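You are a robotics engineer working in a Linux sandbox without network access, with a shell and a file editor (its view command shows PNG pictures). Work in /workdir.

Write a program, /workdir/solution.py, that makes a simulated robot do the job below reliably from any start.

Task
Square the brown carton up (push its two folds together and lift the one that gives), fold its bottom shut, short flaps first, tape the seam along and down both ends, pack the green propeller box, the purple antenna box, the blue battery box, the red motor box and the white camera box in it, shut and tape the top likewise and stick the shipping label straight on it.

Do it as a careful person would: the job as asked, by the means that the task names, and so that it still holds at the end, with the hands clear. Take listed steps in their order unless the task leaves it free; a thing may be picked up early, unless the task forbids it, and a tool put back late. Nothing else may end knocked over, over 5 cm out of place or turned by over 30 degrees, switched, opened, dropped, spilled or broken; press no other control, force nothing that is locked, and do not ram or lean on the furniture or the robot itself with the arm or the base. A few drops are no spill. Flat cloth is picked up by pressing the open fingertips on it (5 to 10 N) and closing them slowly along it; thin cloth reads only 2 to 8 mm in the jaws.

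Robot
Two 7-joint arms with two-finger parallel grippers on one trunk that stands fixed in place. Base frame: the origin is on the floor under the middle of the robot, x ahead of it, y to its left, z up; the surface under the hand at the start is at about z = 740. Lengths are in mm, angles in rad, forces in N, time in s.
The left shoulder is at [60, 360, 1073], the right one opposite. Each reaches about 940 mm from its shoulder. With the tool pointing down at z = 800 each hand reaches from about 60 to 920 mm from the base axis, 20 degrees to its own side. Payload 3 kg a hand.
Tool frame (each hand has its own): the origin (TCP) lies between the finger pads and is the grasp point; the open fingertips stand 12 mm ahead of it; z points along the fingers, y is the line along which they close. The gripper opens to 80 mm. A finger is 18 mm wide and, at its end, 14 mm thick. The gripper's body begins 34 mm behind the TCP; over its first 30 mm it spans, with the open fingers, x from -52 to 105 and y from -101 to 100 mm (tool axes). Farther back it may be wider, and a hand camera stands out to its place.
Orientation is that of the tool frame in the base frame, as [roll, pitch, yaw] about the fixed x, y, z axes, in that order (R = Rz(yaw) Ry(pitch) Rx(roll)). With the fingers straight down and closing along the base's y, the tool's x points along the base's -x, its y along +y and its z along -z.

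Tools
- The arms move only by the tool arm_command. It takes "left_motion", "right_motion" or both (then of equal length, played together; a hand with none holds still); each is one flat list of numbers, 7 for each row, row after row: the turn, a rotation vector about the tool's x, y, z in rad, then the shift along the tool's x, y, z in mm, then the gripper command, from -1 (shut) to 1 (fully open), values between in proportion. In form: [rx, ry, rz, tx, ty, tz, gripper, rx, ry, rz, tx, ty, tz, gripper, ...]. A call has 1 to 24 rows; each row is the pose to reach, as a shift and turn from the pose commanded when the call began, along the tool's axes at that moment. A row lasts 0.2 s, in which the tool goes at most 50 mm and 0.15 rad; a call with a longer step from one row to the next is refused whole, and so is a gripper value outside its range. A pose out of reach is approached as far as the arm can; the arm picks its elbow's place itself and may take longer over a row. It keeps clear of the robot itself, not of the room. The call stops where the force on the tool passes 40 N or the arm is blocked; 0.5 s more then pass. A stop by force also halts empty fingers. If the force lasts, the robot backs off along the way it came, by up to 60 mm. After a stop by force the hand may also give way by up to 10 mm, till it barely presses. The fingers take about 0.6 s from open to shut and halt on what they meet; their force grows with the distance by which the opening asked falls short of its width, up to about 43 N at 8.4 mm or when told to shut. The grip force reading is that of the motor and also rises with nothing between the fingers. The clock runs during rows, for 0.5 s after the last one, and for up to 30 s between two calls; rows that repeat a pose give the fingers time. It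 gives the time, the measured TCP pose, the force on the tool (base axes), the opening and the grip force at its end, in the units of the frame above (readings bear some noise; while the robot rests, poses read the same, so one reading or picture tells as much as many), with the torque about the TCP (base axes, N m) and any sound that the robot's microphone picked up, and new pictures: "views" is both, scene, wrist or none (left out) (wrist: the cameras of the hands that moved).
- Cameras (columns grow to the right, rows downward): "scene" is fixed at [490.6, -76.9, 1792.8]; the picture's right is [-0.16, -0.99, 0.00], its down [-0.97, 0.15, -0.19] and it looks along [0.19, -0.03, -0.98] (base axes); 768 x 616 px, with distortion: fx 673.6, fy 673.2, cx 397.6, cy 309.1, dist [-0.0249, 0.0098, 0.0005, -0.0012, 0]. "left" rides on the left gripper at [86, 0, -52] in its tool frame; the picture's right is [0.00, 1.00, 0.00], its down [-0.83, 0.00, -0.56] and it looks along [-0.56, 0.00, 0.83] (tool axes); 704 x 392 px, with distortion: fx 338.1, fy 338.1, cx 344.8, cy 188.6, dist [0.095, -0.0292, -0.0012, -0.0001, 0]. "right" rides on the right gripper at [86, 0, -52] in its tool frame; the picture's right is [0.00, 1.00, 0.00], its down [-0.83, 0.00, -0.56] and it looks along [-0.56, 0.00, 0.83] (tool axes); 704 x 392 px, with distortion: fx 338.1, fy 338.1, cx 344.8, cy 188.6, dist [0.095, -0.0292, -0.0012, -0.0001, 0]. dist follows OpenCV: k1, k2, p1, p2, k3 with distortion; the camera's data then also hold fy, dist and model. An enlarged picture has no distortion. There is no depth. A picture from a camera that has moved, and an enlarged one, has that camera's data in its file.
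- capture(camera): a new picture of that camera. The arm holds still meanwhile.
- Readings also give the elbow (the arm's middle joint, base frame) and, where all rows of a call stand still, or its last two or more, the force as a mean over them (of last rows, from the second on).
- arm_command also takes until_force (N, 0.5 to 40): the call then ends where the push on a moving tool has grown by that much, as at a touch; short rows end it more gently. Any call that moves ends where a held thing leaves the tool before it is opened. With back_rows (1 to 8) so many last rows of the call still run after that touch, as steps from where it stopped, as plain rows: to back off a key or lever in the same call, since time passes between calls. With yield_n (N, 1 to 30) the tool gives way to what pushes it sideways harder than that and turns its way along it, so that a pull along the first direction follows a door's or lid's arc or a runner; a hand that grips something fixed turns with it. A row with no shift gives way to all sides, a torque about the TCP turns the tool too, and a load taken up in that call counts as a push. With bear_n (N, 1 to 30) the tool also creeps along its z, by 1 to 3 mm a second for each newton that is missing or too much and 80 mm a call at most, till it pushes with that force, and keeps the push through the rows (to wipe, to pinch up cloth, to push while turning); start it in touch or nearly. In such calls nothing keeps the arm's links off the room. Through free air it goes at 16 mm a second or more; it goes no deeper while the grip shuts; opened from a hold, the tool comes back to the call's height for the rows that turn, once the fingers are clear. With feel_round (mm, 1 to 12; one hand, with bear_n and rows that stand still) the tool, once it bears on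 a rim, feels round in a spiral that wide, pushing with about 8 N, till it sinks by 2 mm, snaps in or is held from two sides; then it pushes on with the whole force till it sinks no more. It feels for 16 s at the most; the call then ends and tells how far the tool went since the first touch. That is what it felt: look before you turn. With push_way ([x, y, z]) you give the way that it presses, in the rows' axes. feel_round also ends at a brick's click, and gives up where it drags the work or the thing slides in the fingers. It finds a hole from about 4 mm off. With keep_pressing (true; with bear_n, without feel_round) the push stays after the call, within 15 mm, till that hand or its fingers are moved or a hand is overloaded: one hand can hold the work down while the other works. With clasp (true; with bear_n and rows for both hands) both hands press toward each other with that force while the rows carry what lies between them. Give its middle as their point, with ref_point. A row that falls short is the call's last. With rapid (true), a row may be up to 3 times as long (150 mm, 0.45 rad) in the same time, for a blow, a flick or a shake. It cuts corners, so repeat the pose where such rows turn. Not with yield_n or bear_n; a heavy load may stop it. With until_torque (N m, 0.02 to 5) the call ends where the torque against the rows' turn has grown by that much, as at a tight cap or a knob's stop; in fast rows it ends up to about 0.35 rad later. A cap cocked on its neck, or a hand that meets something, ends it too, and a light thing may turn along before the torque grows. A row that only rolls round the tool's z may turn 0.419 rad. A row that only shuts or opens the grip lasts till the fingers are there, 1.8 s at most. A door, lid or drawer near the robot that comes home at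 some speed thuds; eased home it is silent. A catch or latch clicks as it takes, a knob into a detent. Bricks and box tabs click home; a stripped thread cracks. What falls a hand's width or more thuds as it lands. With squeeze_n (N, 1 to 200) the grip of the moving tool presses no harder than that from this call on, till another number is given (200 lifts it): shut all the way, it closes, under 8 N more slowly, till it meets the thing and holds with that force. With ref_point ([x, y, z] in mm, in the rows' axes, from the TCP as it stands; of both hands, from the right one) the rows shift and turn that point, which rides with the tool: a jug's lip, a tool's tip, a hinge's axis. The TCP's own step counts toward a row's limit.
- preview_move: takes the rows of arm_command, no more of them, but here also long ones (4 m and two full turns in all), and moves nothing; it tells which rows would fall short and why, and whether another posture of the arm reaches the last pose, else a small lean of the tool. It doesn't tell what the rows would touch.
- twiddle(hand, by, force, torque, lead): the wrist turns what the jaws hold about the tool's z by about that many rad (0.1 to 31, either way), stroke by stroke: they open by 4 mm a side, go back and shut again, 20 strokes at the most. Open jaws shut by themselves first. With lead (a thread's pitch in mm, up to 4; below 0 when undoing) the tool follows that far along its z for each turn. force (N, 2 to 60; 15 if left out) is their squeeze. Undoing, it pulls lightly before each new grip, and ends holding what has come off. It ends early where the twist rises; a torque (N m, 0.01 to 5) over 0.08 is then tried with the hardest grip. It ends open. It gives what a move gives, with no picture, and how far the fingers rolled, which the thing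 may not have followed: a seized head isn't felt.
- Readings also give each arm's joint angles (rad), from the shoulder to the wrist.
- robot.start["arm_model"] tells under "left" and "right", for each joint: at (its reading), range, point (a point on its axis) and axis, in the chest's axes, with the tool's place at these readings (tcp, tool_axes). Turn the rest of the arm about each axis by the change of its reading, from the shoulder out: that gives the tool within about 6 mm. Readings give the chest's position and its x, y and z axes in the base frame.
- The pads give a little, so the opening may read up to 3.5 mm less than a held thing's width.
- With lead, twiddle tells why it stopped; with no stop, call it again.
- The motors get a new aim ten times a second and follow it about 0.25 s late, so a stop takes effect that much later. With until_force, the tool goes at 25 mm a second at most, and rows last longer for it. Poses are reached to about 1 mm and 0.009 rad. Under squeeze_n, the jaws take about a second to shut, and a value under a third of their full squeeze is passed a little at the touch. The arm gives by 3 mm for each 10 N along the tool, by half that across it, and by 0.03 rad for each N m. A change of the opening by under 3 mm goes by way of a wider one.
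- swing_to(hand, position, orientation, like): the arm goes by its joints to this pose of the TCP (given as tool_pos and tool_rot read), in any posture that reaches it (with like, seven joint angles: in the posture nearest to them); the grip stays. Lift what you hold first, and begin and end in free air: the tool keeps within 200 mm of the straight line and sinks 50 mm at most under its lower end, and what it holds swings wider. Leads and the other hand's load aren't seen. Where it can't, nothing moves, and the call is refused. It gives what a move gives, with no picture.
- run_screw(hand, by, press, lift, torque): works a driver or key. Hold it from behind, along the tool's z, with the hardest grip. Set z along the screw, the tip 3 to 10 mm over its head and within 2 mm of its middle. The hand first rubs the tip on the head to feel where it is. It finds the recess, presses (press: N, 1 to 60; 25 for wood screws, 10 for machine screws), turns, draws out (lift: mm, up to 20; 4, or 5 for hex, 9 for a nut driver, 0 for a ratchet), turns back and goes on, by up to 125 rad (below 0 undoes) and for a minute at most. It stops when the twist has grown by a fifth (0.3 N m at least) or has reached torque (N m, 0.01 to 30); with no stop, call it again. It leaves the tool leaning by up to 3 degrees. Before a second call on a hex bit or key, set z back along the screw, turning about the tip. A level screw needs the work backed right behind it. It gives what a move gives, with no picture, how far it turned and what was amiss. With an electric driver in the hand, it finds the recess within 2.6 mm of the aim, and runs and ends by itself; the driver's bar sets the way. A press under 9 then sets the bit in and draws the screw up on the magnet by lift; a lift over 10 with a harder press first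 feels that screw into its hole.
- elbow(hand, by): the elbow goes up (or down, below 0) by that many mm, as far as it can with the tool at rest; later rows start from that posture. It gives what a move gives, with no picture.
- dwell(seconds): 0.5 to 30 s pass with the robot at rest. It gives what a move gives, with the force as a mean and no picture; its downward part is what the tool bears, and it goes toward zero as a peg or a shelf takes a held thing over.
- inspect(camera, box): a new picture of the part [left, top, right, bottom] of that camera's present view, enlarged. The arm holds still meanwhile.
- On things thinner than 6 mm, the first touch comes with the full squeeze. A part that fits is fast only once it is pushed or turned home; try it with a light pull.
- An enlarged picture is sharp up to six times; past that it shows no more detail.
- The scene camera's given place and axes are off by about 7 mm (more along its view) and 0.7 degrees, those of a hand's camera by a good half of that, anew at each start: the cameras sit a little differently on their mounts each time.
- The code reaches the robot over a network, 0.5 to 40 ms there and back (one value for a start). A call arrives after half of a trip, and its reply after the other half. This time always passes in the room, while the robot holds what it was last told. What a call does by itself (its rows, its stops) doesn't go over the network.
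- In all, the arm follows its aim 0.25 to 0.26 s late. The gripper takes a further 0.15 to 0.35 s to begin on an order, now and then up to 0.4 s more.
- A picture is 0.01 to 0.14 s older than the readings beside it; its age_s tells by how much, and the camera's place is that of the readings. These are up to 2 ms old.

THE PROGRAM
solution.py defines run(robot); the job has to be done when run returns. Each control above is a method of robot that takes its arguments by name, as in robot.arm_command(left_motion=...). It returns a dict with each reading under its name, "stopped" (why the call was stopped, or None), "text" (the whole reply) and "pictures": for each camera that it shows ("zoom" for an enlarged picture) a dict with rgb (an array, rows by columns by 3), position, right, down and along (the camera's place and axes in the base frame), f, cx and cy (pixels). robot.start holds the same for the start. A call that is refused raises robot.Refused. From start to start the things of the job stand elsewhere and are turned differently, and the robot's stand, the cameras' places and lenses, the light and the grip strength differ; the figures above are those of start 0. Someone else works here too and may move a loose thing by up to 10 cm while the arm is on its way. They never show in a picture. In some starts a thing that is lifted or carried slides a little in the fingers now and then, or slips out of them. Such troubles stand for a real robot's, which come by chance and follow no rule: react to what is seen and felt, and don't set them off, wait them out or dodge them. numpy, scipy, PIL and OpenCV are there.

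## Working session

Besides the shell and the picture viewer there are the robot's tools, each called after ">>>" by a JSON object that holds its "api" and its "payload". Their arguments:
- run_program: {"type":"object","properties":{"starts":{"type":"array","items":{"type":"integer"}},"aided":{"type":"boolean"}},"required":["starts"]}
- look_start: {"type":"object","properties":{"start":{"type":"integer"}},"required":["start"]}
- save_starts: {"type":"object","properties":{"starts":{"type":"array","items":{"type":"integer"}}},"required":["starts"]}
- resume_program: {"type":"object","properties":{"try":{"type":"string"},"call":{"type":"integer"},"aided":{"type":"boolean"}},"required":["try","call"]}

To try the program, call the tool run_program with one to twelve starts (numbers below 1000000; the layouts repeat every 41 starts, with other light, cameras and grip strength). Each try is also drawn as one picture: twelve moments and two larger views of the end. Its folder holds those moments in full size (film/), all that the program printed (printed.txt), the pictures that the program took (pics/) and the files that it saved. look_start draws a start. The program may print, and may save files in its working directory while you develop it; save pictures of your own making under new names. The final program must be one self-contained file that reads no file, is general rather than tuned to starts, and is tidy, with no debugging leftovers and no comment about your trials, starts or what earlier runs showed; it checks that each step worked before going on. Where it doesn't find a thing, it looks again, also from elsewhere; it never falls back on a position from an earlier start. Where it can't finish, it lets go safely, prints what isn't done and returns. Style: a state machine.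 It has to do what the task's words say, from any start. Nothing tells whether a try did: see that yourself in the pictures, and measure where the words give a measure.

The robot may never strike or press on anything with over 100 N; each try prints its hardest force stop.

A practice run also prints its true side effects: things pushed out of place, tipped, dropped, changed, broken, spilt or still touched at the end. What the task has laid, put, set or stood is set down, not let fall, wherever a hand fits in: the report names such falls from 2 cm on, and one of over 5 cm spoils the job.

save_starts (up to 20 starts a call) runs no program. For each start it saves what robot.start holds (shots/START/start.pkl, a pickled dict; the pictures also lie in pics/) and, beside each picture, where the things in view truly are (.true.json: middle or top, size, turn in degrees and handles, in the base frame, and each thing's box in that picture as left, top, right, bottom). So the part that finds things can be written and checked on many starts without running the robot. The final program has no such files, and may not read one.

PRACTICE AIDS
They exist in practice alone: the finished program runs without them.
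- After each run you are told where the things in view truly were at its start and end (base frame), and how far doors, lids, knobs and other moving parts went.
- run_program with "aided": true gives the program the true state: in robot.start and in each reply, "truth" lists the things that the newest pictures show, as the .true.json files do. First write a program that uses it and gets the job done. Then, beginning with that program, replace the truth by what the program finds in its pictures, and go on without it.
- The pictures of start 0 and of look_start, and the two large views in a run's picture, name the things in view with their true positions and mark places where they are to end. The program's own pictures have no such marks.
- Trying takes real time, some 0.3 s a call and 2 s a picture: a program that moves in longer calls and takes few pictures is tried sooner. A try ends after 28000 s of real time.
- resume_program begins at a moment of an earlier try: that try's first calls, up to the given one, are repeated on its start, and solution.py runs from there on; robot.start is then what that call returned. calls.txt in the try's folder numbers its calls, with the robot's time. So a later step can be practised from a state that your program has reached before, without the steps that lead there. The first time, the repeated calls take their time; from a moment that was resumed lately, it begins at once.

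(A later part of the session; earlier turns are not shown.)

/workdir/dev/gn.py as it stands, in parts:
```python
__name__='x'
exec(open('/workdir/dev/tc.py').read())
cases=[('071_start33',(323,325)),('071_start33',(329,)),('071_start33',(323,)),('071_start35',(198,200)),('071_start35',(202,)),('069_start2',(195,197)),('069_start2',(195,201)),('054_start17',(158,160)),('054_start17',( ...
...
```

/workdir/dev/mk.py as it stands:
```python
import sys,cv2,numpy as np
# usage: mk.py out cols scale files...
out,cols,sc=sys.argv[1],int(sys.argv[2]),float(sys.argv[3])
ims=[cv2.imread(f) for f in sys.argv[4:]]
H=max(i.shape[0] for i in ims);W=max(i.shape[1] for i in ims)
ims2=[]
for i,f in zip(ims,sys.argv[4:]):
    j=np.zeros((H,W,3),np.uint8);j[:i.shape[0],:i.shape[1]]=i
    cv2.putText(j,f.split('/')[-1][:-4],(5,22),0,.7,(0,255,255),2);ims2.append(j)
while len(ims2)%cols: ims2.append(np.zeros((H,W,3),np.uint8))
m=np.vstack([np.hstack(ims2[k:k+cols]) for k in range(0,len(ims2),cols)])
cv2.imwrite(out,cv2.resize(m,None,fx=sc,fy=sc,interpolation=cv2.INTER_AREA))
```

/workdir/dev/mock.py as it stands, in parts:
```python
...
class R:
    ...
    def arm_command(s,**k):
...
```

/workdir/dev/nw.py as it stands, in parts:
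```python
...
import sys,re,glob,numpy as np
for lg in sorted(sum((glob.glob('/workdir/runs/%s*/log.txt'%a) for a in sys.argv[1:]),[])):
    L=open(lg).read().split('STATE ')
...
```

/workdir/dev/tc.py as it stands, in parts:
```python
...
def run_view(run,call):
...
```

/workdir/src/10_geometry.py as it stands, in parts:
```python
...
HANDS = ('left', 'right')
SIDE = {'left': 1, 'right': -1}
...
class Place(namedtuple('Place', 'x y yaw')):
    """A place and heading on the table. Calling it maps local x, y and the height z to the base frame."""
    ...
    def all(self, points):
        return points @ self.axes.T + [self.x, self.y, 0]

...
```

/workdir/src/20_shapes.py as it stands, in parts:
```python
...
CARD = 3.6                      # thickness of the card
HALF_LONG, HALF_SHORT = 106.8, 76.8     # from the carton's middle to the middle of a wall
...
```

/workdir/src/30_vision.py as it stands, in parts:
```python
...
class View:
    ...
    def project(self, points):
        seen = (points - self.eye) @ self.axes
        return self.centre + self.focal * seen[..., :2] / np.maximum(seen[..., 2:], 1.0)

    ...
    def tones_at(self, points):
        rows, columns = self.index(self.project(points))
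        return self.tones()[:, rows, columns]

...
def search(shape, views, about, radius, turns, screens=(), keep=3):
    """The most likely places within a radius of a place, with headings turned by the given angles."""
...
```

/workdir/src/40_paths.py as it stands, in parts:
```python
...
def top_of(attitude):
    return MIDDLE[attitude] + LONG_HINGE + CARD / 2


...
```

```bash
cd /workdir; cat dev/sh.sh; for s in 272; do echo == $s; awk '/STATE tape/{n++} /STATE put_gun/{p=0} /STATE tape/{p=1} p&&n<=1' runs/083_start$s/log.txt | sed 's/ q\[[^]]*\]//g'  | cut -c1-200; done; grep -n "STATE" runs/083_start272/log.txt | cut -d: -f2 | tr '\n' ';'
```

```text
#!/bin/bash
# sh.sh run from to [width]: short call lines without captures
awk -v a=$2 -v b=$3 '{ if ($1 ~ /^[0-9]+$/) n=$1; if (n>=a && n<=b) print }' runs/$1/log.txt | grep -v "${X:-^     \| capture \|gun_goal}" | sed -E 's/, /,/g; s/  +/ /g; s/>travel:[0-9]+>travel:[0-9]+/>tr/; s/:[0-9]{3,4}//g; s/; the commanded.*//; s/ true y[^ ]* t[^ ]*//; s/ (bw|lw|rw|lbf|rbf)=[-0-9.]*//g; s/ cpu [0-9.]*//; s/ t[0-9]+ / /' | { [ -n "$Q" ] && cat || sed -E 's/ q\[[^]]*\]//g; s/([0-9])\.[0-9]([],])/\1\2/g'; } | cut -c1-${4:-170}
== 272
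STATE tape call 157 t 278
158 t282  tape:2328 | (l F[-0.0, -0.0, 12.0]) | R [662.9, -146.0, 1056.0] F[-0.7, -0.1, -3.2] o22.2
159 t284  tape:2329 | (l F[-2.0, -0.0, 12.0]) | R [658.3, -147.7, 1053.8] F[-0.1, -0.3, -4.1] o22.2
160 t285  tape:2331>roll:2315 | (l F[-1.0, 0.0, 11.0]) | R [648.4, -152.5, 1053.8] F[1.8, 0.4, -3.9] o22.2
161 t286  tape:2331>roll:2315 | (l F[-1.0, 1.0, 11.0]) | R [647.6, -152.9, 1054.0] F[2.0, 0.5, -3.6] o22.2
162 t287  tape:2332>roll:2315 | (l F[-2.0, 0.0, 12.0]) | R [645.2, -153.4, 1054.6] F[3.2, 1.5, -3.2] o22.2
163 t288  tape:2332>roll:2315 | (l F[-1.0, 0.0, 11.0]) | R [642.7, -154.2, 1054.4] F[3.7, 1.7, -3.2] o22.0 TEXT heard: rip
164 t290  tape:2332>roll:2315 | (l F[-2.0, -0.0, 12.0]) | R [641.0, -154.8, 1053.8] F[4.0, 2.4, -3.6] o22.2
165 t291  tape:2332>roll:2315 | (l F[-1.0, -1.0, 11.0]) | R [638.9, -156.4, 1053.8] F[3.5, 2.8, -4.2] o22.7
166 t292  tape:2332>roll:2315 | (l F[-2.0, -0.0, 11.0]) | R [637.6, -156.7, 1054.7] F[4.8, 1.7, -4.1] o22.7
167 t293  tape:2332>roll:2315 | (l F[-3.0, 1.0, 12.0]) | R [636.3, -158.0, 1074.3] F[3.9, 2.9, -4.6] o23.1 TEXT heard: rip
168 t294  tape:2332>roll:2315 | (l F[-3.0, 0.0, 12.0]) | R [633.6, -158.8, 1074.6] F[4.4, 1.7, -3.6] o23.0
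169 t295  tape:2332>roll:2315 | (l F[-2.0, 0.0, 12.0]) | R [633.1, -159.4, 1074.6] F[3.6, 2.5, -4.1] o23.1
170 t297  tape:2332>roll:2315 | (l F[-2.0, -0.0, 12.0]) | R [631.7, -160.9, 1092.8] F[4.6, 1.4, -3.1] o23.4 TEXT heard: rip
171 t298  tape:2332>roll:2315 | (l F[-3.0, -1.0, 12.0]) | R [629.7, -161.4, 1093.4] F[4.9, 1.4, -4.3] o23.8
172 t301  tape:2333 | (l F[-3.0, -0.0, 12.0]) | R [661.4, -145.0, 1124.2] F[0.8, 0.1, -5.0] o22.1
173 t303  tape:2335>touch:1335 | R [662.2, -145.4, 1114.7] F[-0.2, 0.1, -3.6] o22.1 TEXT heard: rip STOP stopped in row 6 (right hand): the force on the tool changed by as much as was asked; the comma
174 t304  tape:2339>roll:2315 | R [661.6, -147.7, 1114.6] F[0.2, -0.2, -1.6] o22.1
175 t305  tape:2339>roll:2315 | R [661.7, -147.5, 1114.5] F[0.2, 0.5, 3.4] o22.1
176 t307  tape:2339>roll:2315 | R [637.7, -157.9, 1114.6] F[1.5, 1.1, 9.4] o22.1 TEXT heard: rip
177 t308  tape:2339>roll:2315 | R [614.4, -168.4, 1114.6] F[1.7, 0.1, 4.6] o22.1 TEXT heard: rip
178 t310  tape:2339>roll:2315 | R [591.7, -179.1, 1114.6] F[1.8, 1.4, 4.7] o22.1 TEXT heard: rip
179 t316  tape:2342 | L [524.9, -143.0, 951.3] F[-0.5, 0.2, 0.1] o50.0 | (r F[-1.0, 0.0, 5.0]) TEXT heard: rip
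180 t316  tape:2344 | L [525.1, -142.3, 941.5] F[-0.1, 0.1, 0.3] o50.0 | (r F[0.0, 0.0, 4.0])
181 t318  tape:2345 | L [525.4, -143.1, 931.5] F[-0.5, 1.1, 16.9] o50.1 | (r F[-0.0, 0.0, 4.0])
182 t321  tape:2348>roll:2315 | (l F[-1.0, -0.0, 16.0]) | R [507.9, -219.7, 1116.8] F[0.3, 1.0, 6.3] o22.1 TEXT heard: rip
183 t324  tape:2348>roll:2315 | (l F[-1.0, 0.0, 17.0]) | R [445.5, -249.2, 1107.5] F[0.6, 0.4, 2.4] o22.1 TEXT heard: rip
184 t326  tape:2348>roll:2315 | (l F[-1.0, 1.0, 16.0]) | R [388.8, -274.7, 1091.6] F[0.4, 0.0, -0.3] o22.1 TEXT heard: rip, rip
185 t327  tape:2348>roll:2315 | (l F[-0.0, 0.0, 16.0]) | R [388.4, -274.8, 1091.3] F[0.3, -0.9, 2.7] o22.1
186 t330  tape:2348>roll:2315 | (l F[-0.0, -0.0, 16.0]) | R [342.0, -297.0, 1072.0] F[0.8, -0.9, 1.2] o22.1 TEXT heard: rip
187 t334  tape:2349 | (l F[-0.0, 1.0, 18.0]) | R [283.6, -324.1, 1014.3] F[-0.5, 0.7, -4.0] o22.1
188 t335  tape:2353 | (l F[-2.0, -0.0, 18.0]) | R [286.3, -322.4, 1011.9] F[-0.1, -0.7, -5.9] o22.1
189 t336  tape:2354>roll:2315 | (l F[-1.0, 1.0, 17.0]) | R [292.0, -320.1, 1011.3] F[0.0, -0.5, -4.6] o22.1
190 t337  tape:2354>roll:2315 | (l F[-0.0, 1.0, 17.0]) | R [292.8, -319.7, 1011.4] F[-4.2, -1.6, -2.4] o22.1 TEXT heard: rip
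191 t338  tape:2354>roll:2315 | (l F[0.0, 0.0, 16.0]) | R [294.0, -319.2, 1011.0] F[-5.3, -1.8, -1.8] o22.1
192 t340  tape:2353 | (l F[-1.0, 0.0, 17.0]) | R [288.6, -322.3, 993.4] F[0.5, -0.2, -3.5] o22.1
193 t341  tape:2354>roll:2315 | (l F[-0.0, 0.0, 17.0]) | R [294.6, -320.0, 992.3] F[-4.5, -1.8, -2.1] o22.1 TEXT heard: rip
194 t343  tape:2353 | (l F[-1.0, 1.0, 17.0]) | R [288.9, -322.1, 973.6] F[-0.2, -0.3, -3.3] o22.1
195 t344  tape:2354>roll:2315 | (l F[-1.0, -0.0, 17.0]) | R [294.5, -319.7, 973.0] F[-1.4, -0.7, -4.4] o22.1
196 t345  tape:2354>roll:2315 | (l F[0.0, 1.0, 17.0]) | R [296.9, -318.7, 973.1] F[-5.7, -2.9, -3.3] o22.1
197 t350  tape:2356 | (l F[0.0, 1.0, 16.0]) | R [377.5, -279.9, 1044.7] F[-1.5, -2.4, -1.8] o22.7 TEXT heard: snap
198 t352  tape:2360 | (l F[2.0, 2.0, 16.0]) | R [351.3, -293.2, 1043.8] F[0.0, -0.1, -3.8] o22.7
STATE survey call 0 t 0;STATE clear call 16 t 16;STATE clear call 33 t 49;STATE clear call 49 t 74;STATE clear call 65 t 98;STATE slide call 65 t 98;STATE slide call 79 t 120;STATE square call 83 t 122;STATE assess call 96 t 152;STATE stand call 101 t 160;STATE assess call 109 t 178;STATE fold_shorts call 113 t 183;STATE turn call 122 t 206;STATE turn call 133 t 227;STATE fold_longs call 133 t 227;STATE take_gun call 149 t 260;STATE tape call 157 t 278;STATE put_gun call 198 t 352;STATE check_tape call 205 t 368;STATE fold_longs call 210 t 376;STATE take_gun call 230 t 413;STATE tape call 239 t 433;STATE put_gun call 277 t 502;STATE check_tape call 284 t 518;STATE fold_longs call 289 t 528;STATE take_gun call 309 t 562;STATE tape call 318 t 582;STATE put_gun call 355 t 651;STATE check_tape call 362 t 665;STATE flip call 367 t 674;STATE assess call 377 t 696;STATE spread call 381 t 699;STATE pack call 392 t 720;STATE pack call 412 t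 755;STATE pack call 432 t 786;STATE pack call 454 t 824;STATE pack call 476 t 861;STATE pack call 483 t 869;STATE pack call 504 t 904;STATE fold_shorts call 509 t 912;STATE fold_longs call 519 t 934;STATE take_gun call 550 t 1011;STATE tape call 559 t 1032;STATE put_gun call 600 t 1105;STATE check_tape call 607 t 1119;STATE peel call 612 t 1128;STATE stick call 624 t 1148;STATE rub call 637 t 1173;
```

```bash
cd /workdir; cat dev/pic.py; for s in 263 268 272 273; do awk '/STATE check_tape/{p=1;next} /STATE/{p=0} p' runs/083_start$s/log.txt | grep capture | awk '{printf "%s:%s ", $1, $NF}'; echo; done
```

```text
"""pic.py out cols scale run:call ..."""
import sys,json,glob,os,subprocess
fs=[]
for a in sys.argv[4:]:
    if ':' in a: run,cs=a.split(':')
    else: cs=a
    d='/workdir/runs/'+run; calls=[json.loads(l)[0] for l in open(d+'/truth.jsonl')]
    files=sorted((f for f in glob.glob(d+'/pics/*.png') if not os.path.basename(f).startswith('000')),key=lambda f:int(os.path.basename(f).split('_')[0]))
    files=files[len(files)-len(calls):]
    fs.append(files[calls.index(int(cs))])
subprocess.run(['python','/workdir/dev/mk.py',*sys.argv[1:4],*fs])
185:left 186:right 266:left 267:right 498:left 499:right 
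218:left 219:right 297:left 298:right 528:left 529:right 
209:left 210:right 288:left 289:right 366:left 367:right 611:left 612:right 
289:left 290:right 529:left 530:right 
```

```bash
cd /workdir; python dev/pic.py /tmp/a.png 3 0.9 083_start263:186 267 499 083_start272:210 289 367 083_start268:219 298 083_start273:290
```

```text
(no output)
```

View /tmp/a.png

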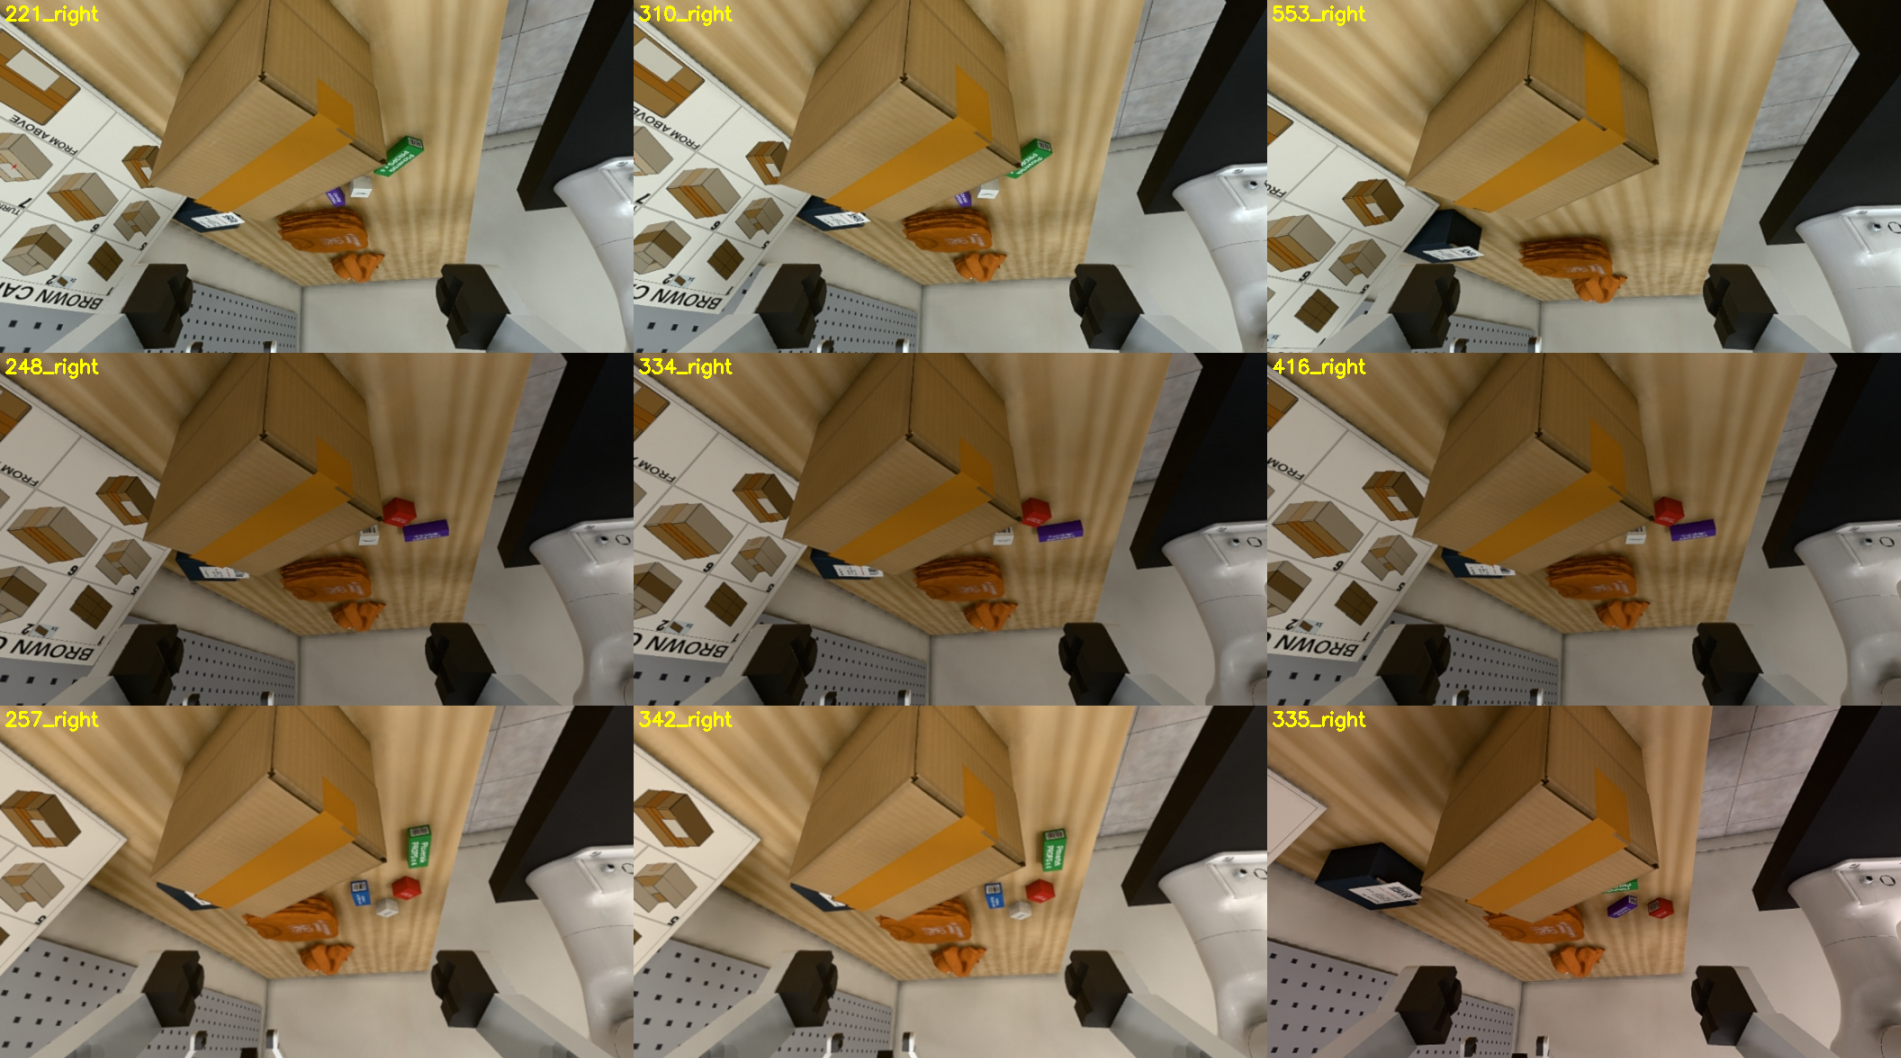

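```bash
cd /workdir; cat dev/tc.py; sed -n 755,790p solution.py
```

```text
import re,os
exec(open('/workdir/dev/lib.py').read())
from PIL import Image
def run_view(run,call):
    d='/workdir/runs/'+run; rec=[json.loads(l) for l in open(d+'/truth.jsonl')]; calls=[r[0] for r in rec]
    files=sorted((f for f in glob.glob(d+'/pics/*.png') if not os.path.basename(f).startswith('000')),key=lambda f:int(os.path.basename(f).split('_')[0]))
    files=files[len(files)-len(calls):]; k=calls.index(call); f=files[k]
    pic=json.load(open(f[:-4]+'.json')); pic['rgb']=np.array(Image.open(f).convert('RGB'))
    if 'fx' in pic and 'f' not in pic: pic['f']=pic['fx']
    v=View(pic); h=rec[k][1]; st=rec[k][3]
    R=v.axes@CT.T; o=v.eye-R@[86.42,-.08,-51.85]; v.tool=(o,R,st['open'][h])
    v.remount(np.array(st['mounts'][h][0]),np.array(st['mounts'][h][1])); v.wood=np.array(st['wood'].get(h,[0,0,0]))
    v.cover([b.carried(o,R) for b in finger_blocks(st['open'][h])]); return v,rec[k]
def tape_cases():
    for lg in sorted(glob.glob('/workdir/runs/0[5-9]*/log.txt')):
        run=lg.split('/')[-2]; L=open(lg).read().split('\n')
        for i,l in enumerate(L):
            if 'tape_cover' in l and 'tape_cover' not in L[i-1]:
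                fit=[x for x in L[:i] if x.startswith('   FIT')][-1]; caps=[int(x.split()[0]) for x in L[:i] if 'capture check_tape' in x and 'locate_carton' not in x][-2:]
                m=re.match(r'\s+FIT (\w+) \[(.*?)\]',fit)
                yield run,caps,{'inv':'inverted','upr':'upright'}[m[1]],Place(*map(float,m[2].split(','))),[float(x.split()[1]) for x in L[i:i+4]]
if __name__=='__main__':
    for run,caps,att,place,cov in tape_cases():
        out=[]
        try:
            for h,c in zip(HANDS,caps):
                v,_=run_view(run,c); top=top_of(att)
                seam = np.array([(x * SIDE[h], 0, top) for x in range(0, 96, 5)], float)
                end = np.array([(108.6 * SIDE[h], 0, top - down) for down in range(15, 46, 3)], float)
                for P in (seam,end):
                    mid,*sides=(v.tones_at(place.all(P+y*Y)) for y in (0,-42,42))
                    out.append(np.median(mid-(sides[0]+sides[1])/2,axis=1))
        except Exception as e: print(run,repr(e)); continue
        print(run,att[:3],cov,*out)
    return fit, fit.extra[1:] or flaps, fit.extra[0]


def area_inside(view, colour, place):
    """How many square mm of a colour lie in the upright carton."""
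    floor = np.array([(x, y, TABLE + 45) for x in range(-96, 97, 4) for y in range(-68, 69, 4)], float)
    return 16 * np.sum(view.colour_at(colour, place.all(floor)) > .5)


def tape_contrast(view, place, point, way):
    """How much the hue of the strip, which runs through a point along a way, differs from the bare card's beside it."""
    stretch = point + np.outer((-4, -2, 0, 2, 4), way)
    strip, bare = (np.mean([view.tones_at(place.all(stretch + s * y * Y))[:2] for y in ys for s in (-1, 1)],
                           axis=(0, 2)) for ys in ((8, 12), (36, 40, 44)))
    return np.linalg.norm(strip - bare)


class Eyes:
    """Takes pictures and keeps what is known of the cameras: their true mounting and the table's colour in each."""

    def __init__(self, robot, arms):
        self.robot, self.arms = robot, arms
        self.mounts = {hand: (np.eye(3), np.zeros(3)) for hand in HANDS}
        self.wood = {}
        self.given = {}             # each camera's stated place and axes, in its tool's frame
        for hand in HANDS:
            view, tool = View(robot.start['pictures'][hand]), arms.pose(hand)
            self.given[hand] = (view.eye - tool.point) @ tool.axes, tool.axes.T @ view.axes

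    def capture(self, hand):
        view = View(self.robot.capture(camera=hand)['pictures'][hand])
        eye, axes = self.given[hand]
        tool = view.axes @ np.linalg.inv(axes)
        view.tool = view.eye - tool @ eye, tool, self.arms.opening(hand)
        return view
```

```bash
cd /workdir; cat dev/lib.py; grep -n "class View" -A75 src/30_vision.py | grep -n "def \|self.rgb\|rgb" 
```

```text
import sys,glob,time,pickle,json
sys.path.insert(0,'/workdir/dev')
for _f in sorted(glob.glob('/workdir/src/[1-9]*.py')): exec(compile(open(_f).read(),_f,'exec'))
from data import *
np.set_printoptions(precision=2,suppress=True,linewidth=200)
CT=np.column_stack([[0,1,0],unit([-.827,0,-.562]),unit([-.562,0,.827])])
def draw(view,lines,im=None,col=(0,255,255),sc=2):
    if im is None: im=cv2.resize(view.rgb[...,::-1],None,fx=sc,fy=sc,interpolation=cv2.INTER_CUBIC)
    for p in view.project(np.asarray(lines).reshape(-1,3)):
        if np.abs(p).max()<5000: cv2.circle(im,tuple(((p+.5)*sc*8-4).astype(int)),8,col,-1,cv2.LINE_AA,3)
    return im
def drawfit(view,shape,place,im=None,col=(0,255,255),sc=2):
    w,s=visible_edges(view,shape,place)
    return draw(view,place()+points_on(shape.lines,w,s)@place.axes.T,im,col,sc)
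import os
def calib(s):
    f=f'/workdir/dev/cal/{s}.pkl'
    if not os.path.exists(f):
        os.makedirs('/workdir/dev/cal',exist_ok=True); d=pickle.load(open(f'/workdir/shots/{s}/start.pkl','rb')); out={}
        for h in HANDS:
            o=np.array(d[h+'_tool_pos']); R=Rotation.from_euler('xyz',d[h+'_tool_rot']).as_matrix()
            out[h]=calibrate(View(d['pictures'][h]),o,R,d[h+'_opening'])
        pickle.dump(out,open(f,'wb'))
    return pickle.load(open(f,'rb'))
def mkview(pic,s,h,op=80,cal=True):
    v=View(pic); R=v.axes@CT.T; o=v.eye-R@[86.42,-.08,-51.85]
    if cal:
        c=calib(s)[h]; v.eye=v.eye+R@c[0]; v.axes=rot(v.axes[:,2],c[1])@v.axes
    v.cover([b.carried(o,R) for b in finger_blocks(op)]); return v
def woodof(views):
    P=np.array([(x,y,TABLE) for x in range(420,800,10) for y in range(-650,300,10)],float); T=[]
    for v in views:
        i=v.index(v.project(P)); T.append(v.tones()[:,i[0],i[1]][:,v.valid[i]])
    w=np.median(np.hstack(T),axis=1)
    for v in views: v.wood=w
    return w
def sviews(s,P,cal=True):
    V={k:mkview(P[k],s,k.strip('2'),cal=cal) for k in('left','left2','right','right2')}
    for h in HANDS: woodof([V[h],V[h+'2']])
    return V
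def tplace(t,name):
    for k,v in t.items():
        if k.startswith(name): return Place(*v['centre'][:2],v['yaw']+(0 if 'gun' in k else 90))
def err(f,tp,per=360):
    if f is None: return 'NONE'
    return '%5.1f %5.1f %5.1f e%.2f c%.2f s%.2f'%(*(f.place.xy-tp.xy),wrap(f.place.yaw-tp.yaw,per),f.edges,f.colour,f.seen)
def tflat(t):
    if 'brown carton' in t: return Place(*t['brown carton']['centre'][:2],t['brown carton']['yaw']+90).moved(0,-75)
    v=t['brown carton inside']; return Place(*v['top'][:2],v['yaw']+90).moved(45,-75)
4:30-    def __init__(self, picture):
9:35-        self.height, self.width = picture['rgb'].shape[:2]
13:39-        self.rgb = cv2.remap(picture['rgb'], u, v, cv2.INTER_CUBIC, borderMode=cv2.BORDER_REPLICATE)
20:46-    def remount(self, turn, shift):
26:52-    def project(self, points):
30:56-    def on_plane(self, pixels, z):
35:61-    def cover(self, blocks):
45:71-    def tones(self):
47:73-            red, green, blue = np.moveaxis(np.log(cv2.GaussianBlur(self.rgb.astype(np.float32), (0, 0), .8) + 4), -1, 0)
51:77-    def colour(self, name):
57:83-    def edges(self, spread=0):
66:92-            picture = np.log(self.rgb.astype(np.float32) + 12)
```

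```bash
cd /workdir; export OMP_NUM_THREADS=1; cat > dev/tails.py <<'EOF'
"""tails.py out runglob : rectified end walls after each strip"""
exec(open('/workdir/dev/tc.py').read().split('def tape_cases')[0])
tiles=[]
for lg in sorted(sum((glob.glob('/workdir/runs/%s*/log.txt'%g) for g in sys.argv[2:]),[])):
    run=lg.split('/')[-2]; L=open(lg).read().split('\n'); out=[]
    for i,l in enumerate(L):
        if 'tape_contrast' in l and 'tape_contrast' not in L[i-1]:
            fit=[x for x in L[:i] if x.startswith('   FIT')][-1]; caps=[int(x.split()[0]) for x in L[:i] if 'capture check_tape' in x and 'locate_carton' not in x][-2:]
            m=re.match(r'\s+FIT (\w+) \[(.*?)\]',fit); att={'inv':'inverted','upr':'upright'}[m[1]]; place=Place(*map(float,m[2].split(',')))
            ims=[]; ln=[]
            for h,c in zip(HANDS,caps):
                v,_=run_view(run,c); top=top_of(att)
                P=np.array([((HALF_LONG+CARD/2)*SIDE[h],y,top-d) for d in range(-10,120) for y in range(-50,50)],float)
                uv=v.project(place.all(P)).reshape(130,100,2).astype(np.float32)
                im=cv2.remap(v.rgb,uv[...,0],uv[...,1],cv2.INTER_LINEAR)[...,::-1].astype(float)
                im=np.clip(im*130/im[20:100,:,2].mean(),0,255).astype(np.uint8).copy()
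                for d in (0,20,40,60,80,100): im[10+d,:6]=255
                ims.append(im)
                t=v.tones_at(place.all(P))[:2].reshape(2,130,100)
                c=np.linalg.norm(t[:,:,40:60].mean(2)-(t[:,:,6:14].mean(2)+t[:,:,86:94].mean(2))/2,axis=0)
                ref=np.median(c[20:40]); k=next((k for k in range(25,130) if c[k]<.5*ref),130); ln.append(k-10)
            im=np.hstack(ims); cv2.putText(im,run[:3]+' '+run[9:]+' '+att[:3],(20,10),0,.38,(0,255,255),1); tiles.append(np.pad(im,((2,2),(3,3),(0,0))))
            out.append('%s %d/%d'%(att[:3],*ln))
    print(run,' | '.join(out))
n=7; tiles+= [tiles[0]*0]*(-len(tiles)%n)
cv2.imwrite(sys.argv[1],np.vstack([np.hstack(tiles[i:i+n]) for i in range(0,len(tiles),n)]))
EOF
python dev/tails.py /tmp/b.png 081; python dev/tails.py /tmp/a.png 083
```

```text
081_start208 inv 65/61 | upr 101/103
081_start212 inv 62/60 | upr 97/101
081_start213 inv 67/60 | upr 109/103
081_start218 inv 63/59 | upr 99/103
081_start220 inv 64/59 | upr 102/101
081_start223 inv 63/59 | upr 93/102
081_start226 inv 65/61 | upr 104/101
081_start230 inv 68/59 | upr 114/105
081_start238 inv 64/39 | inv 64/60 | upr 100/39
081_start240 inv 65/60 | upr 102/104
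081_start243 inv 68/60 | upr 108/102
081_start245 inv 65/60 | upr 100/40
083_start246 inv 63/59 | upr 99/102
083_start247 inv 61/60 | upr 96/40
083_start252 inv 63/60 | upr 88/102
083_start256 inv 64/60 | upr 112/40
083_start258 inv 63/60 | upr 102/106
083_start263 inv 63/40 | inv 65/58 | upr 96/98
083_start268 inv 62/40 | inv 67/61 | upr 100/103
083_start269 inv 64/60 | upr 100/103
083_start272 inv 63/40 | inv 64/40 | inv 64/60 | upr 101/103
083_start273 inv 62/60 | upr 96/103
083_start274 inv 63/59 | upr 98/101
083_start276 inv 64/61 | upr 95/103
```

View /tmp/a.png

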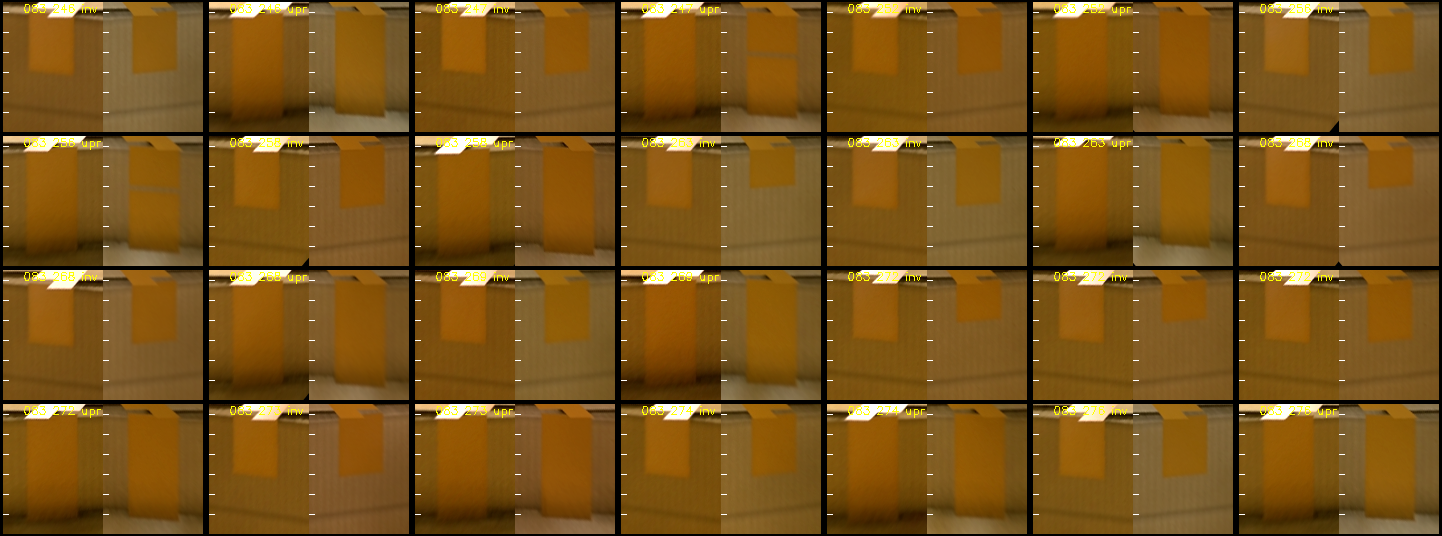

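```bash
cd /workdir; cat > dev/near.py <<'EOF'
import re,glob,sys,numpy as np
for lg in sorted(sum((glob.glob('/workdir/runs/%s*/log.txt'%g) for g in sys.argv[1:]),[])):
    run=lg.split('/')[-2]; T=open(lg).read()
    for k,part in enumerate(T.split('STATE tape')[1:]):
        L=[l for l in part.split('STATE')[0].split('\n') if '| R' in l]
        rows=[]
        for l in L:
            m=re.search(r'tape:(\d+)(>roll)?.*\| R \[(.*?)\] F\[(.*?)\] o([\d.]+)',l)
            if m: rows.append((int(m[1]),bool(m[2]),np.array(eval(m[3])),np.array(eval(m[4])),float(m[5]),l.count('rip')-l.count('grip'),'snap' in l))
        lines=sorted({r[0] for r in rows if r[1]})
        if len(lines)<5: continue
        w=rows[1][3]; i0=next(i for i,r in enumerate(rows) if r[0]>lines[-2])
        s=''; p0=rows[i0][2]
        for r in rows[i0+1:]:
            if r[1]: s+=' %.1f:%.1f%s'%(np.linalg.norm((r[2]-p0)[:2]),np.linalg.norm((r[3]-w)[:2]),'R'*r[5])
            elif r[0]<lines[-1]: s+=' |z%.0f%s'%(r[2][2],'R'*r[5])
            elif r[6] or r[5]: s+=' cut'+'R'*r[5]
        print(run[9:],k,sum(r[5] for r in rows[:i0+1]),s)
EOF
python dev/near.py 081 083
```

```text
208 0 12  |z1012 9.1:1.8R 10.2:8.5 |z993 10.1:4.1R |z973 9.9:2.7R 10.7:7.2 cut
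208 1 13  |z938 10.0:0.4 11.9:1.1 12.5:8.8R |z920 12.6:3.5R 12.6:3.6 13.1:8.4 |z900 12.1:3.9R 12.6:5.9 cutR
212 0 13  |z1012 9.6:0.8 11.4:2.7R 12.3:9.0 |z994 12.2:4.1R 13.1:6.8 |z973 12.7:3.5R 13.6:7.4 cut
212 1 12  |z939 9.3:0.9 10.9:1.3R 11.7:7.9 |z920 11.3:1.3R 12.3:6.5 |z900 11.5:2.1R 12.9:8.0R cut
213 0 12  |z1014 9.4:0.7 10.7:1.9R 11.6:7.5 |z995 11.3:2.1R 12.4:6.5 |z974 11.5:1.9 13.1:6.5R cut
213 1 13  |z937 9.2:2.2R 9.7:6.0 |z919 9.6:3.1R 10.0:7.5 |z898 10.5:8.0RR cut
218 0 12  |z1013 9.1:0.9 11.6:0.9 12.8:6.6R |z994 12.3:5.7R |z974 12.6:6.6R cut
218 1 13  |z937 9.4:1.1 10.5:3.4R 11.0:5.6 |z919 11.7:5.6R |z899 11.2:5.1RR cut
220 0 12  |z1012 9.4:1.0 11.5:0.2 12.2:9.0R |z993 12.5:2.9R 13.2:6.2 |z973 12.6:3.2R 12.7:4.0 13.1:5.3 cut
220 1 12  |z938 10.0:0.5 12.4:0.2 13.4:3.6R 14.2:9.4 |z918 12.7:2.8R 13.4:7.2 |z898 13.5:4.1R cutR
223 0 13  |z1012 10.1:0.8 11.8:5.2R 12.2:8.2 |z992 11.9:2.9R 13.1:6.1 |z972 13.2:4.8R 13.3:5.3 14.3:8.1 cut
223 1 16  |z938 9.4:0.9 10.6:2.2 11.3:5.8R |z919 11.2:6.6R |z898 10.9:3.4R 11.4:4.5R cut
226 0 13  |z1013 10.2:1.0 10.7:5.7R |z994 10.5:2.5R 11.1:7.9 |z973 10.8:2.3R 11.3:7.3 cut
226 1 13  |z939 9.4:0.4 12.0:1.2R 12.9:4.3 |z921 13.0:7.0R |z900 12.9:7.3R cutR
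230 0 12  |z1012 9.9:0.7 11.0:4.3R 11.6:7.8 |z993 10.9:4.3R 10.9:4.8 11.4:8.8 |z973 11.3:5.2R cut
230 1 14  |z939 9.7:0.2 10.8:4.2R 10.8:6.9 |z920 10.5:5.9R |z900 11.1:6.0R cutR
238 0 12  |z1012 9.2:2.6R 10.6:9.2 |z994 10.5:2.9R 11.6:7.2 |z974 11.7:6.4 cut
238 1 12  |z1011 9.4:0.5 11.8:1.6 13.0:3.7R 13.2:9.1 |z992 13.7:2.7R 14.0:6.7 |z972 14.3:6.5R cut
238 2 12  |z937 9.1:4.7R 9.5:4.3 |z918 9.5:5.1R |z898 9.4:3.3R 10.2:8.0 cutR
240 0 12  |z1014 9.8:1.8 10.8:4.7R 10.9:7.4 |z996 11.4:4.1R 11.5:7.1 |z974 11.4:5.3R 11.5:5.7 12.4:7.1 cut
240 1 12  |z939 9.1:0.1 10.9:7.3R |z920 10.9:9.5R |z900 10.2:3.0R 11.4:7.8 cutR
243 0 13  |z1010 9.5:1.1 10.3:4.0R 11.2:5.7 |z992 12.0:5.5R |z972 11.2:4.3R 12.0:7.4 cut
243 1 13  |z938 9.2:1.1 10.2:4.4R |z920 10.8:5.2R |z900 11.0:4.8RR cut
245 0 12  |z1012 7.8:4.5R 7.9:5.0 |z994 7.1:1.2 8.1:5.2R |z974 8.5:4.0R cut
245 1 13  |z937 8.9:8.5R |z919 6.7:1.4 7.7:2.7R 8.4:5.9 |z899 8.9:6.6R cutR
246 0 12  |z1012 8.9:1.3R 9.7:5.5 |z991 10.2:6.4R |z971 10.4:6.7R cut
246 1 12  |z938 8.8:0.8R 9.9:4.7 10.1:7.3 |z919 9.8:4.7R |z898 9.9:4.5RR 10.3:6.6 cutR
247 0 13  |z1013 9.8:0.5 11.0:3.7R |z993 11.5:3.4R 11.7:5.2 |z974 11.9:4.2R cut
247 1 15  |z936 9.3:3.1R 9.9:4.8 |z917 10.5:6.3R |z898 10.5:7.0R cutR
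252 0 12  |z1011 10.2:0.9 10.8:4.5R |z992 11.2:4.6R |z971 11.4:7.2R cut
252 1 13  |z940 8.2:3.6R 8.6:8.1 |z921 7.7:4.3R 8.7:4.7 |z901 9.2:6.6RR cut
256 0 14  |z1013 9.7:3.1 10.7:6.8R |z995 10.5:2.9R 12.3:6.9 |z975 12.1:5.7R cut
256 1 12  |z935 8.3:6.9R |z917 8.3:3.7R 9.0:6.9 |z897 9.7:7.6R cutR
258 0 12  |z1012 9.5:1.4 10.6:5.6R |z993 10.6:3.2R 11.0:5.3 |z973 10.8:1.6R 11.8:6.5 cut
258 1 12  |z938 9.0:0.9 10.2:5.4R 10.4:7.4 |z919 10.4:3.8R 11.4:6.5 |z899 11.1:5.3RR cut
263 0 12  |z1012 10.1:0.7 11.9:2.3 13.4:5.1R |z992 13.8:3.9R 14.4:4.6 14.5:4.6 15.0:5.2 |z972 15.2:6.0 cut
263 1 12  |z1012 10.6:0.6 12.5:0.4 14.3:5.2R |z992 14.6:5.4R |z974 14.1:1.5R 15.5:6.0 cut
263 2 13  |z940 9.4:2.3R 9.6:2.5 10.6:5.8 |z922 10.4:5.5R |z901 9.8:1.0R 10.4:4.6R cutR
268 0 13  |z1012 9.2:0.8 10.4:6.1R |z994 11.1:6.7R |z973 10.4:2.9 12.4:7.1 cut
268 1 13  |z1013 9.9:0.5 12.4:3.4R 12.5:3.5 12.7:8.6 |z993 12.1:4.2R 12.9:6.2 |z974 12.1:1.0R 12.9:8.0 cut
268 2 12  |z938 7.1:8.7R |z918 6.6:1.7 7.3:6.0R |z899 7.4:3.3RR 7.8:7.2 cut
269 0 12  |z1013 10.1:0.1 11.9:2.4R 12.8:7.9 |z994 12.1:3.3R 13.1:8.2 |z974 12.6:4.3R 13.2:7.2 cut
269 1 13  |z937 9.0:0.9 12.3:1.7R 12.5:6.3 |z918 12.1:4.3R |z898 12.1:4.7R cutR
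272 0 12  |z1012 9.3:0.2 10.2:4.3R 11.5:5.4 |z993 11.7:4.6R |z974 11.8:1.4 14.4:6.2 cut
272 1 12  |z1011 8.6:5.2R |z992 9.0:6.7R |z972 9.0:4.4 9.4:6.3 cut
272 2 13  |z1013 8.3:1.2 10.8:2.7R 11.4:8.5 |z994 11.2:2.9R 12.2:7.7 |z974 12.8:6.5R cut
272 3 12  |z938 9.5:1.0 10.2:3.4R 11.2:6.5 |z917 11.3:4.4R 11.3:4.5 11.6:6.5 |z898 11.7:5.0RR cut
273 0 12  |z1012 10.1:1.6 10.8:6.8R |z993 11.4:3.8R 12.6:6.6 |z974 12.5:5.1R 12.5:6.8 cut
273 1 13  |z937 9.3:1.6 11.1:6.1R |z918 11.1:5.0R 11.5:8.3 |z898 11.1:3.7RR 12.0:7.2 cutR
274 0 11  |z1011 9.4:0.6 11.0:6.3R |z992 10.5:1.8R 11.8:9.7 |z972 11.1:2.5R 11.5:7.5 cut
274 1 12  |z938 9.4:0.3 10.7:5.4R 10.8:4.9 |z919 11.4:5.0R |z900 11.9:7.5RR cut
276 0 12  |z1013 9.0:1.3 11.6:1.0 14.1:1.0 16.2:4.7R 16.3:4.5 16.6:5.2 |z994 16.4:5.1R |z973 16.6:3.6R 17.1:6.9 cut
276 1 13  |z939 9.3:1.0 9.9:7.1R |z920 9.8:4.7R |z900 10.3:6.6RR cut
```

```bash
cd /workdir; sed -n 185,198p runs/083_start272/calls.txt | cut -c1-150; cat > solution.py <<'EOF'
import numpy as np
from scipy.spatial.transform import Rotation
def run(robot):
    s=robot.start; R=Rotation.from_euler('xyz',s['right_tool_rot']).as_matrix()
    a=np.radians(25.5); L=np.array([np.cos(a),np.sin(a),0]); Z=np.array([0,0,1.])
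    def go(*pts,**k):
        rows=[]
        for p in pts: rows+=[0,0,0,*(R.T@p),-1]
        r=robot.arm_command(right_motion=[float(x) for x in rows],**k)
        return r
    first=s['right_tool_pos'][2]>1000
    steps=[9]+[-2.5]*28 if first else [-30]+[2]*10
    out=''
    for i,dz in enumerate(steps):
        n=int(abs(dz)//6)+1
        go(-6*L,*[-6*L+dz*Z*(k+1)/n for k in range(n)])
        d=6+(7.5 if first and i==0 else 0)
        r=go(*[d*L]*3)
        if 'rip' in r['text'] or i==0: out+=' z%.1f F%.1f %s;'%(r['right_tool_pos'][2],-np.array(r['right_contact_force'])@L,[l for l in r['text'].split('\n') if 'heard' in l])
    print(out)
EOF
```

```text
185 327.4 s arm_command
186 329.7 s arm_command
187 334.4 s arm_command
188 335.1 s arm_command
189 336.2 s arm_command
190 337.3 s arm_command
191 338.4 s arm_command
192 340.1 s arm_command
193 341.2 s arm_command
194 343.0 s arm_command
195 344.1 s arm_command
196 345.2 s arm_command
197 350.2 s arm_command
198 351.8 s arm_command
```

>>> {"api": "resume_program", "payload": {"try": "083_start272", "call": 188}}

```text
start 272: the program ran to its end; ended at 394 s after 58 calls; force stops 0; side effects: order front bottom is still touched; order gun is still touched; picture: runs/084_start272/film.png
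truly, at the start (base frame, mm): brown carton middle [562.0, -200.0, 742.0], turned -103.0 degrees; green propeller box middle [597.0, 97.0, 752.0], turned -101.0 degrees; brown carton inside top [519.0, -190.0, 818.0], turned -103.0 degrees; purple antenna box middle [679.0, 179.0, 753.0], turned 105.0 degrees; blue battery box middle [623.0, -10.0, 756.0], turned -147.0 degrees; red motor box middle [476.0, 39.0, 757.0], turned 124.0 degrees; white camera box middle [474.0, 144.0, 756.0], turned -16.0 degrees; shipping label middle [794.0, 99.0, 815.0], turned -115.0 degrees; brown carton back wall middle [529.0, -346.0, 751.0], turned to 178.0 degrees (shut 90.0, open 0.0); brown carton back bottom flap middle [442.0, -326.0, 751.0], turned to 0.0 degrees (shut 90.0, open 0.0); brown carton back top flap middle [615.0, -366.0, 751.0], turned to 0.0 degrees (shut 90.0, open 0.0); brown carton left wall middle [569.0, -171.0, 748.0], turned to 2.0 degrees (shut 90.0, open 0.0); brown carton front bottom flap middle [476.0, -180.0, 742.0], turned to 0.0 degrees (shut 90.0, open 0.0); brown carton front top flap middle [649.0, -220.0, 742.0], turned to 0.0 degrees (shut 90.0, open 0.0); brown carton left bottom flap middle [486.0, -152.0, 748.0], turned to 0.0 degrees (shut 90.0, open 0.0); brown carton left top flap middle [652.0, -190.0, 748.0], turned to 0.0 degrees (shut 90.0, open 0.0)
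truly, at the end (base frame, mm): brown carton middle [511.0, -132.0, 866.0], turned -154.0 degrees; green propeller box middle [597.0, 97.0, 752.0], turned -101.0 degrees; brown carton inside top [545.0, -201.0, 911.0], turned -154.0 degrees; purple antenna box middle [358.0, 176.0, 753.0], turned 90.0 degrees; blue battery box middle [655.0, 0.0, 756.0], turned -90.0 degrees; red motor box middle [403.0, 76.0, 757.0], turned 135.0 degrees; white camera box middle [474.0, 144.0, 756.0], turned -16.0 degrees; shipping label middle [794.0, 99.0, 815.0], turned -115.0 degrees; brown carton front bottom flap middle [528.0, -167.0, 917.0], turned to 90.4 degrees (shut 90.0, open 0.0); red tape gun middle [337.0, -303.0, 948.0], turned 24.0 degrees; brown carton left bottom flap middle [603.0, -172.0, 912.0], turned to 92.1 degrees (shut 90.0, open 0.0); brown carton back bottom flap middle [556.0, -239.0, 917.0], turned to 89.7 degrees (shut 90.0, open 0.0); brown carton right bottom flap middle [480.0, -234.0, 911.0], turned to 93.6 degrees (shut 90.0, open 0.0); brown carton left wall middle [638.0, -157.0, 866.0], turned to 87.4 degrees (shut 90.0, open 0.0); brown carton right wall middle [446.0, -249.0, 866.0], turned to 87.4 degrees (shut 90.0, open 0.0); brown carton back wall middle [572.0, -273.0, 866.0], turned to 92.6 degrees (shut 90.0, open 0.0)
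truly, parts that move: brown carton back wall turns from 90 (shut) to 0 (open) degrees: 178 at the start, 75.7 to 178 on the way, 92.6 at the end; brown carton back bottom flap turns from 90 (shut) to 0 (open) degrees: 0 at the start, 0 to 90.4 on the way, 89.7 at the end; brown carton back top flap turns from 90 (shut) to 0 (open) degrees: 0 at the start, -0.1 to 3.8 on the way, 2.1 at the end; brown carton left wall turns from 90 (shut) to 0 (open) degrees: 2 at the start, 2 to 104.3 on the way, 87.4 at the end; brown carton front bottom flap turns from 90 (shut) to 0 (open) degrees: 0 at the start, 0 to 90.4 on the way, 90.4 at the end; brown carton front top flap turns from 90 (shut) to 0 (open) degrees: 0 at the start, -0.8 to 1.1 on the way, -0.2 at the end; brown carton left bottom flap turns from 90 (shut) to 0 (open) degrees: 0 at the start, 0 to 172 on the way, 92.1 at the end; brown carton left top flap turns from 90 (shut) to 0 (open) degrees: 0 at the start, 0 to 0 on the way, 0 at the end
 z1020.7 F-0.0 []; z1015.5 F1.6 ['heard: rip']; z1003.5 F1.2 ['heard: rip']; z984.9 F0.4 ['heard: rip'];
```

>>> {"api": "resume_program", "payload": {"try": "083_start272", "call": 193}}

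```text
start 272: the program ran to its end; ended at 364 s after 22 calls; force stops 0; side effects: order front bottom is still touched; order gun is still touched; picture: runs/085_start272/film.png
truly, at the start (base frame, mm): brown carton middle [562.0, -200.0, 742.0], turned -103.0 degrees; green propeller box middle [597.0, 97.0, 752.0], turned -101.0 degrees; brown carton inside top [519.0, -190.0, 818.0], turned -103.0 degrees; purple antenna box middle [679.0, 179.0, 753.0], turned 105.0 degrees; blue battery box middle [623.0, -10.0, 756.0], turned -147.0 degrees; red motor box middle [476.0, 39.0, 757.0], turned 124.0 degrees; white camera box middle [474.0, 144.0, 756.0], turned -16.0 degrees; shipping label middle [794.0, 99.0, 815.0], turned -115.0 degrees; brown carton back wall middle [529.0, -346.0, 751.0], turned to 178.0 degrees (shut 90.0, open 0.0); brown carton back bottom flap middle [442.0, -326.0, 751.0], turned to 0.0 degrees (shut 90.0, open 0.0); brown carton back top flap middle [615.0, -366.0, 751.0], turned to 0.0 degrees (shut 90.0, open 0.0); brown carton left wall middle [569.0, -171.0, 748.0], turned to 2.0 degrees (shut 90.0, open 0.0); brown carton front bottom flap middle [476.0, -180.0, 742.0], turned to 0.0 degrees (shut 90.0, open 0.0); brown carton front top flap middle [649.0, -220.0, 742.0], turned to 0.0 degrees (shut 90.0, open 0.0); brown carton left bottom flap middle [486.0, -152.0, 748.0], turned to 0.0 degrees (shut 90.0, open 0.0); brown carton left top flap middle [652.0, -190.0, 748.0], turned to 0.0 degrees (shut 90.0, open 0.0)
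truly, at the end (base frame, mm): brown carton middle [511.0, -132.0, 866.0], turned -154.0 degrees; brown carton inside top [545.0, -201.0, 911.0], turned -154.0 degrees; red motor box middle [403.0, 76.0, 757.0], turned 135.0 degrees; shipping label middle [794.0, 99.0, 815.0], turned -115.0 degrees; brown carton front bottom flap middle [528.0, -166.0, 917.0], turned to 90.4 degrees (shut 90.0, open 0.0); red tape gun middle [338.0, -302.0, 980.0], turned 23.0 degrees; brown carton left bottom flap middle [603.0, -171.0, 912.0], turned to 92.1 degrees (shut 90.0, open 0.0); brown carton back bottom flap middle [556.0, -239.0, 917.0], turned to 90.0 degrees (shut 90.0, open 0.0); brown carton right bottom flap middle [481.0, -234.0, 911.0], turned to 93.6 degrees (shut 90.0, open 0.0); brown carton left wall middle [638.0, -156.0, 866.0], turned to 87.4 degrees (shut 90.0, open 0.0); brown carton right wall middle [446.0, -249.0, 866.0], turned to 87.4 degrees (shut 90.0, open 0.0); brown carton back wall middle [573.0, -273.0, 866.0], turned to 92.6 degrees (shut 90.0, open 0.0); brown carton front top flap middle [511.0, -132.0, 778.0], turned to -0.1 degrees (shut 90.0, open 0.0); brown carton right top flap middle [446.0, -249.0, 781.0], turned to -0.0 degrees (shut 90.0, open 0.0); carton leaflet middle [883.0, -252.0, 873.0], turned -85.0 degrees; label feeder middle [824.0, 85.0, 777.0], turned -115.0 degrees
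truly, parts that move: brown carton back wall turns from 90 (shut) to 0 (open) degrees: 178 at the start, 92.6 to 178 on the way, 92.6 at the end; brown carton back bottom flap turns from 90 (shut) to 0 (open) degrees: 0 at the start, 0 to 90.2 on the way, 90 at the end; brown carton back top flap turns from 90 (shut) to 0 (open) degrees: 0 at the start, 0 to 0 on the way, 0 at the end; brown carton left wall turns from 90 (shut) to 0 (open) degrees: 2 at the start, 2 to 87.4 on the way, 87.4 at the end; brown carton front bottom flap turns from 90 (shut) to 0 (open) degrees: 0 at the start, 0 to 90.4 on the way, 90.4 at the end; brown carton front top flap turns from 90 (shut) to 0 (open) degrees: 0 at the start, -0.3 to 0 on the way, -0.1 at the end; brown carton left bottom flap turns from 90 (shut) to 0 (open) degrees: 0 at the start, 0 to 92.1 on the way, 92.1 at the end; brown carton left top flap turns from 90 (shut) to 0 (open) degrees: 0 at the start, 0 to 0 on the way, 0 at the end
 z963.2 F5.3 []; z976.4 F3.0 ['heard: rip'];
```

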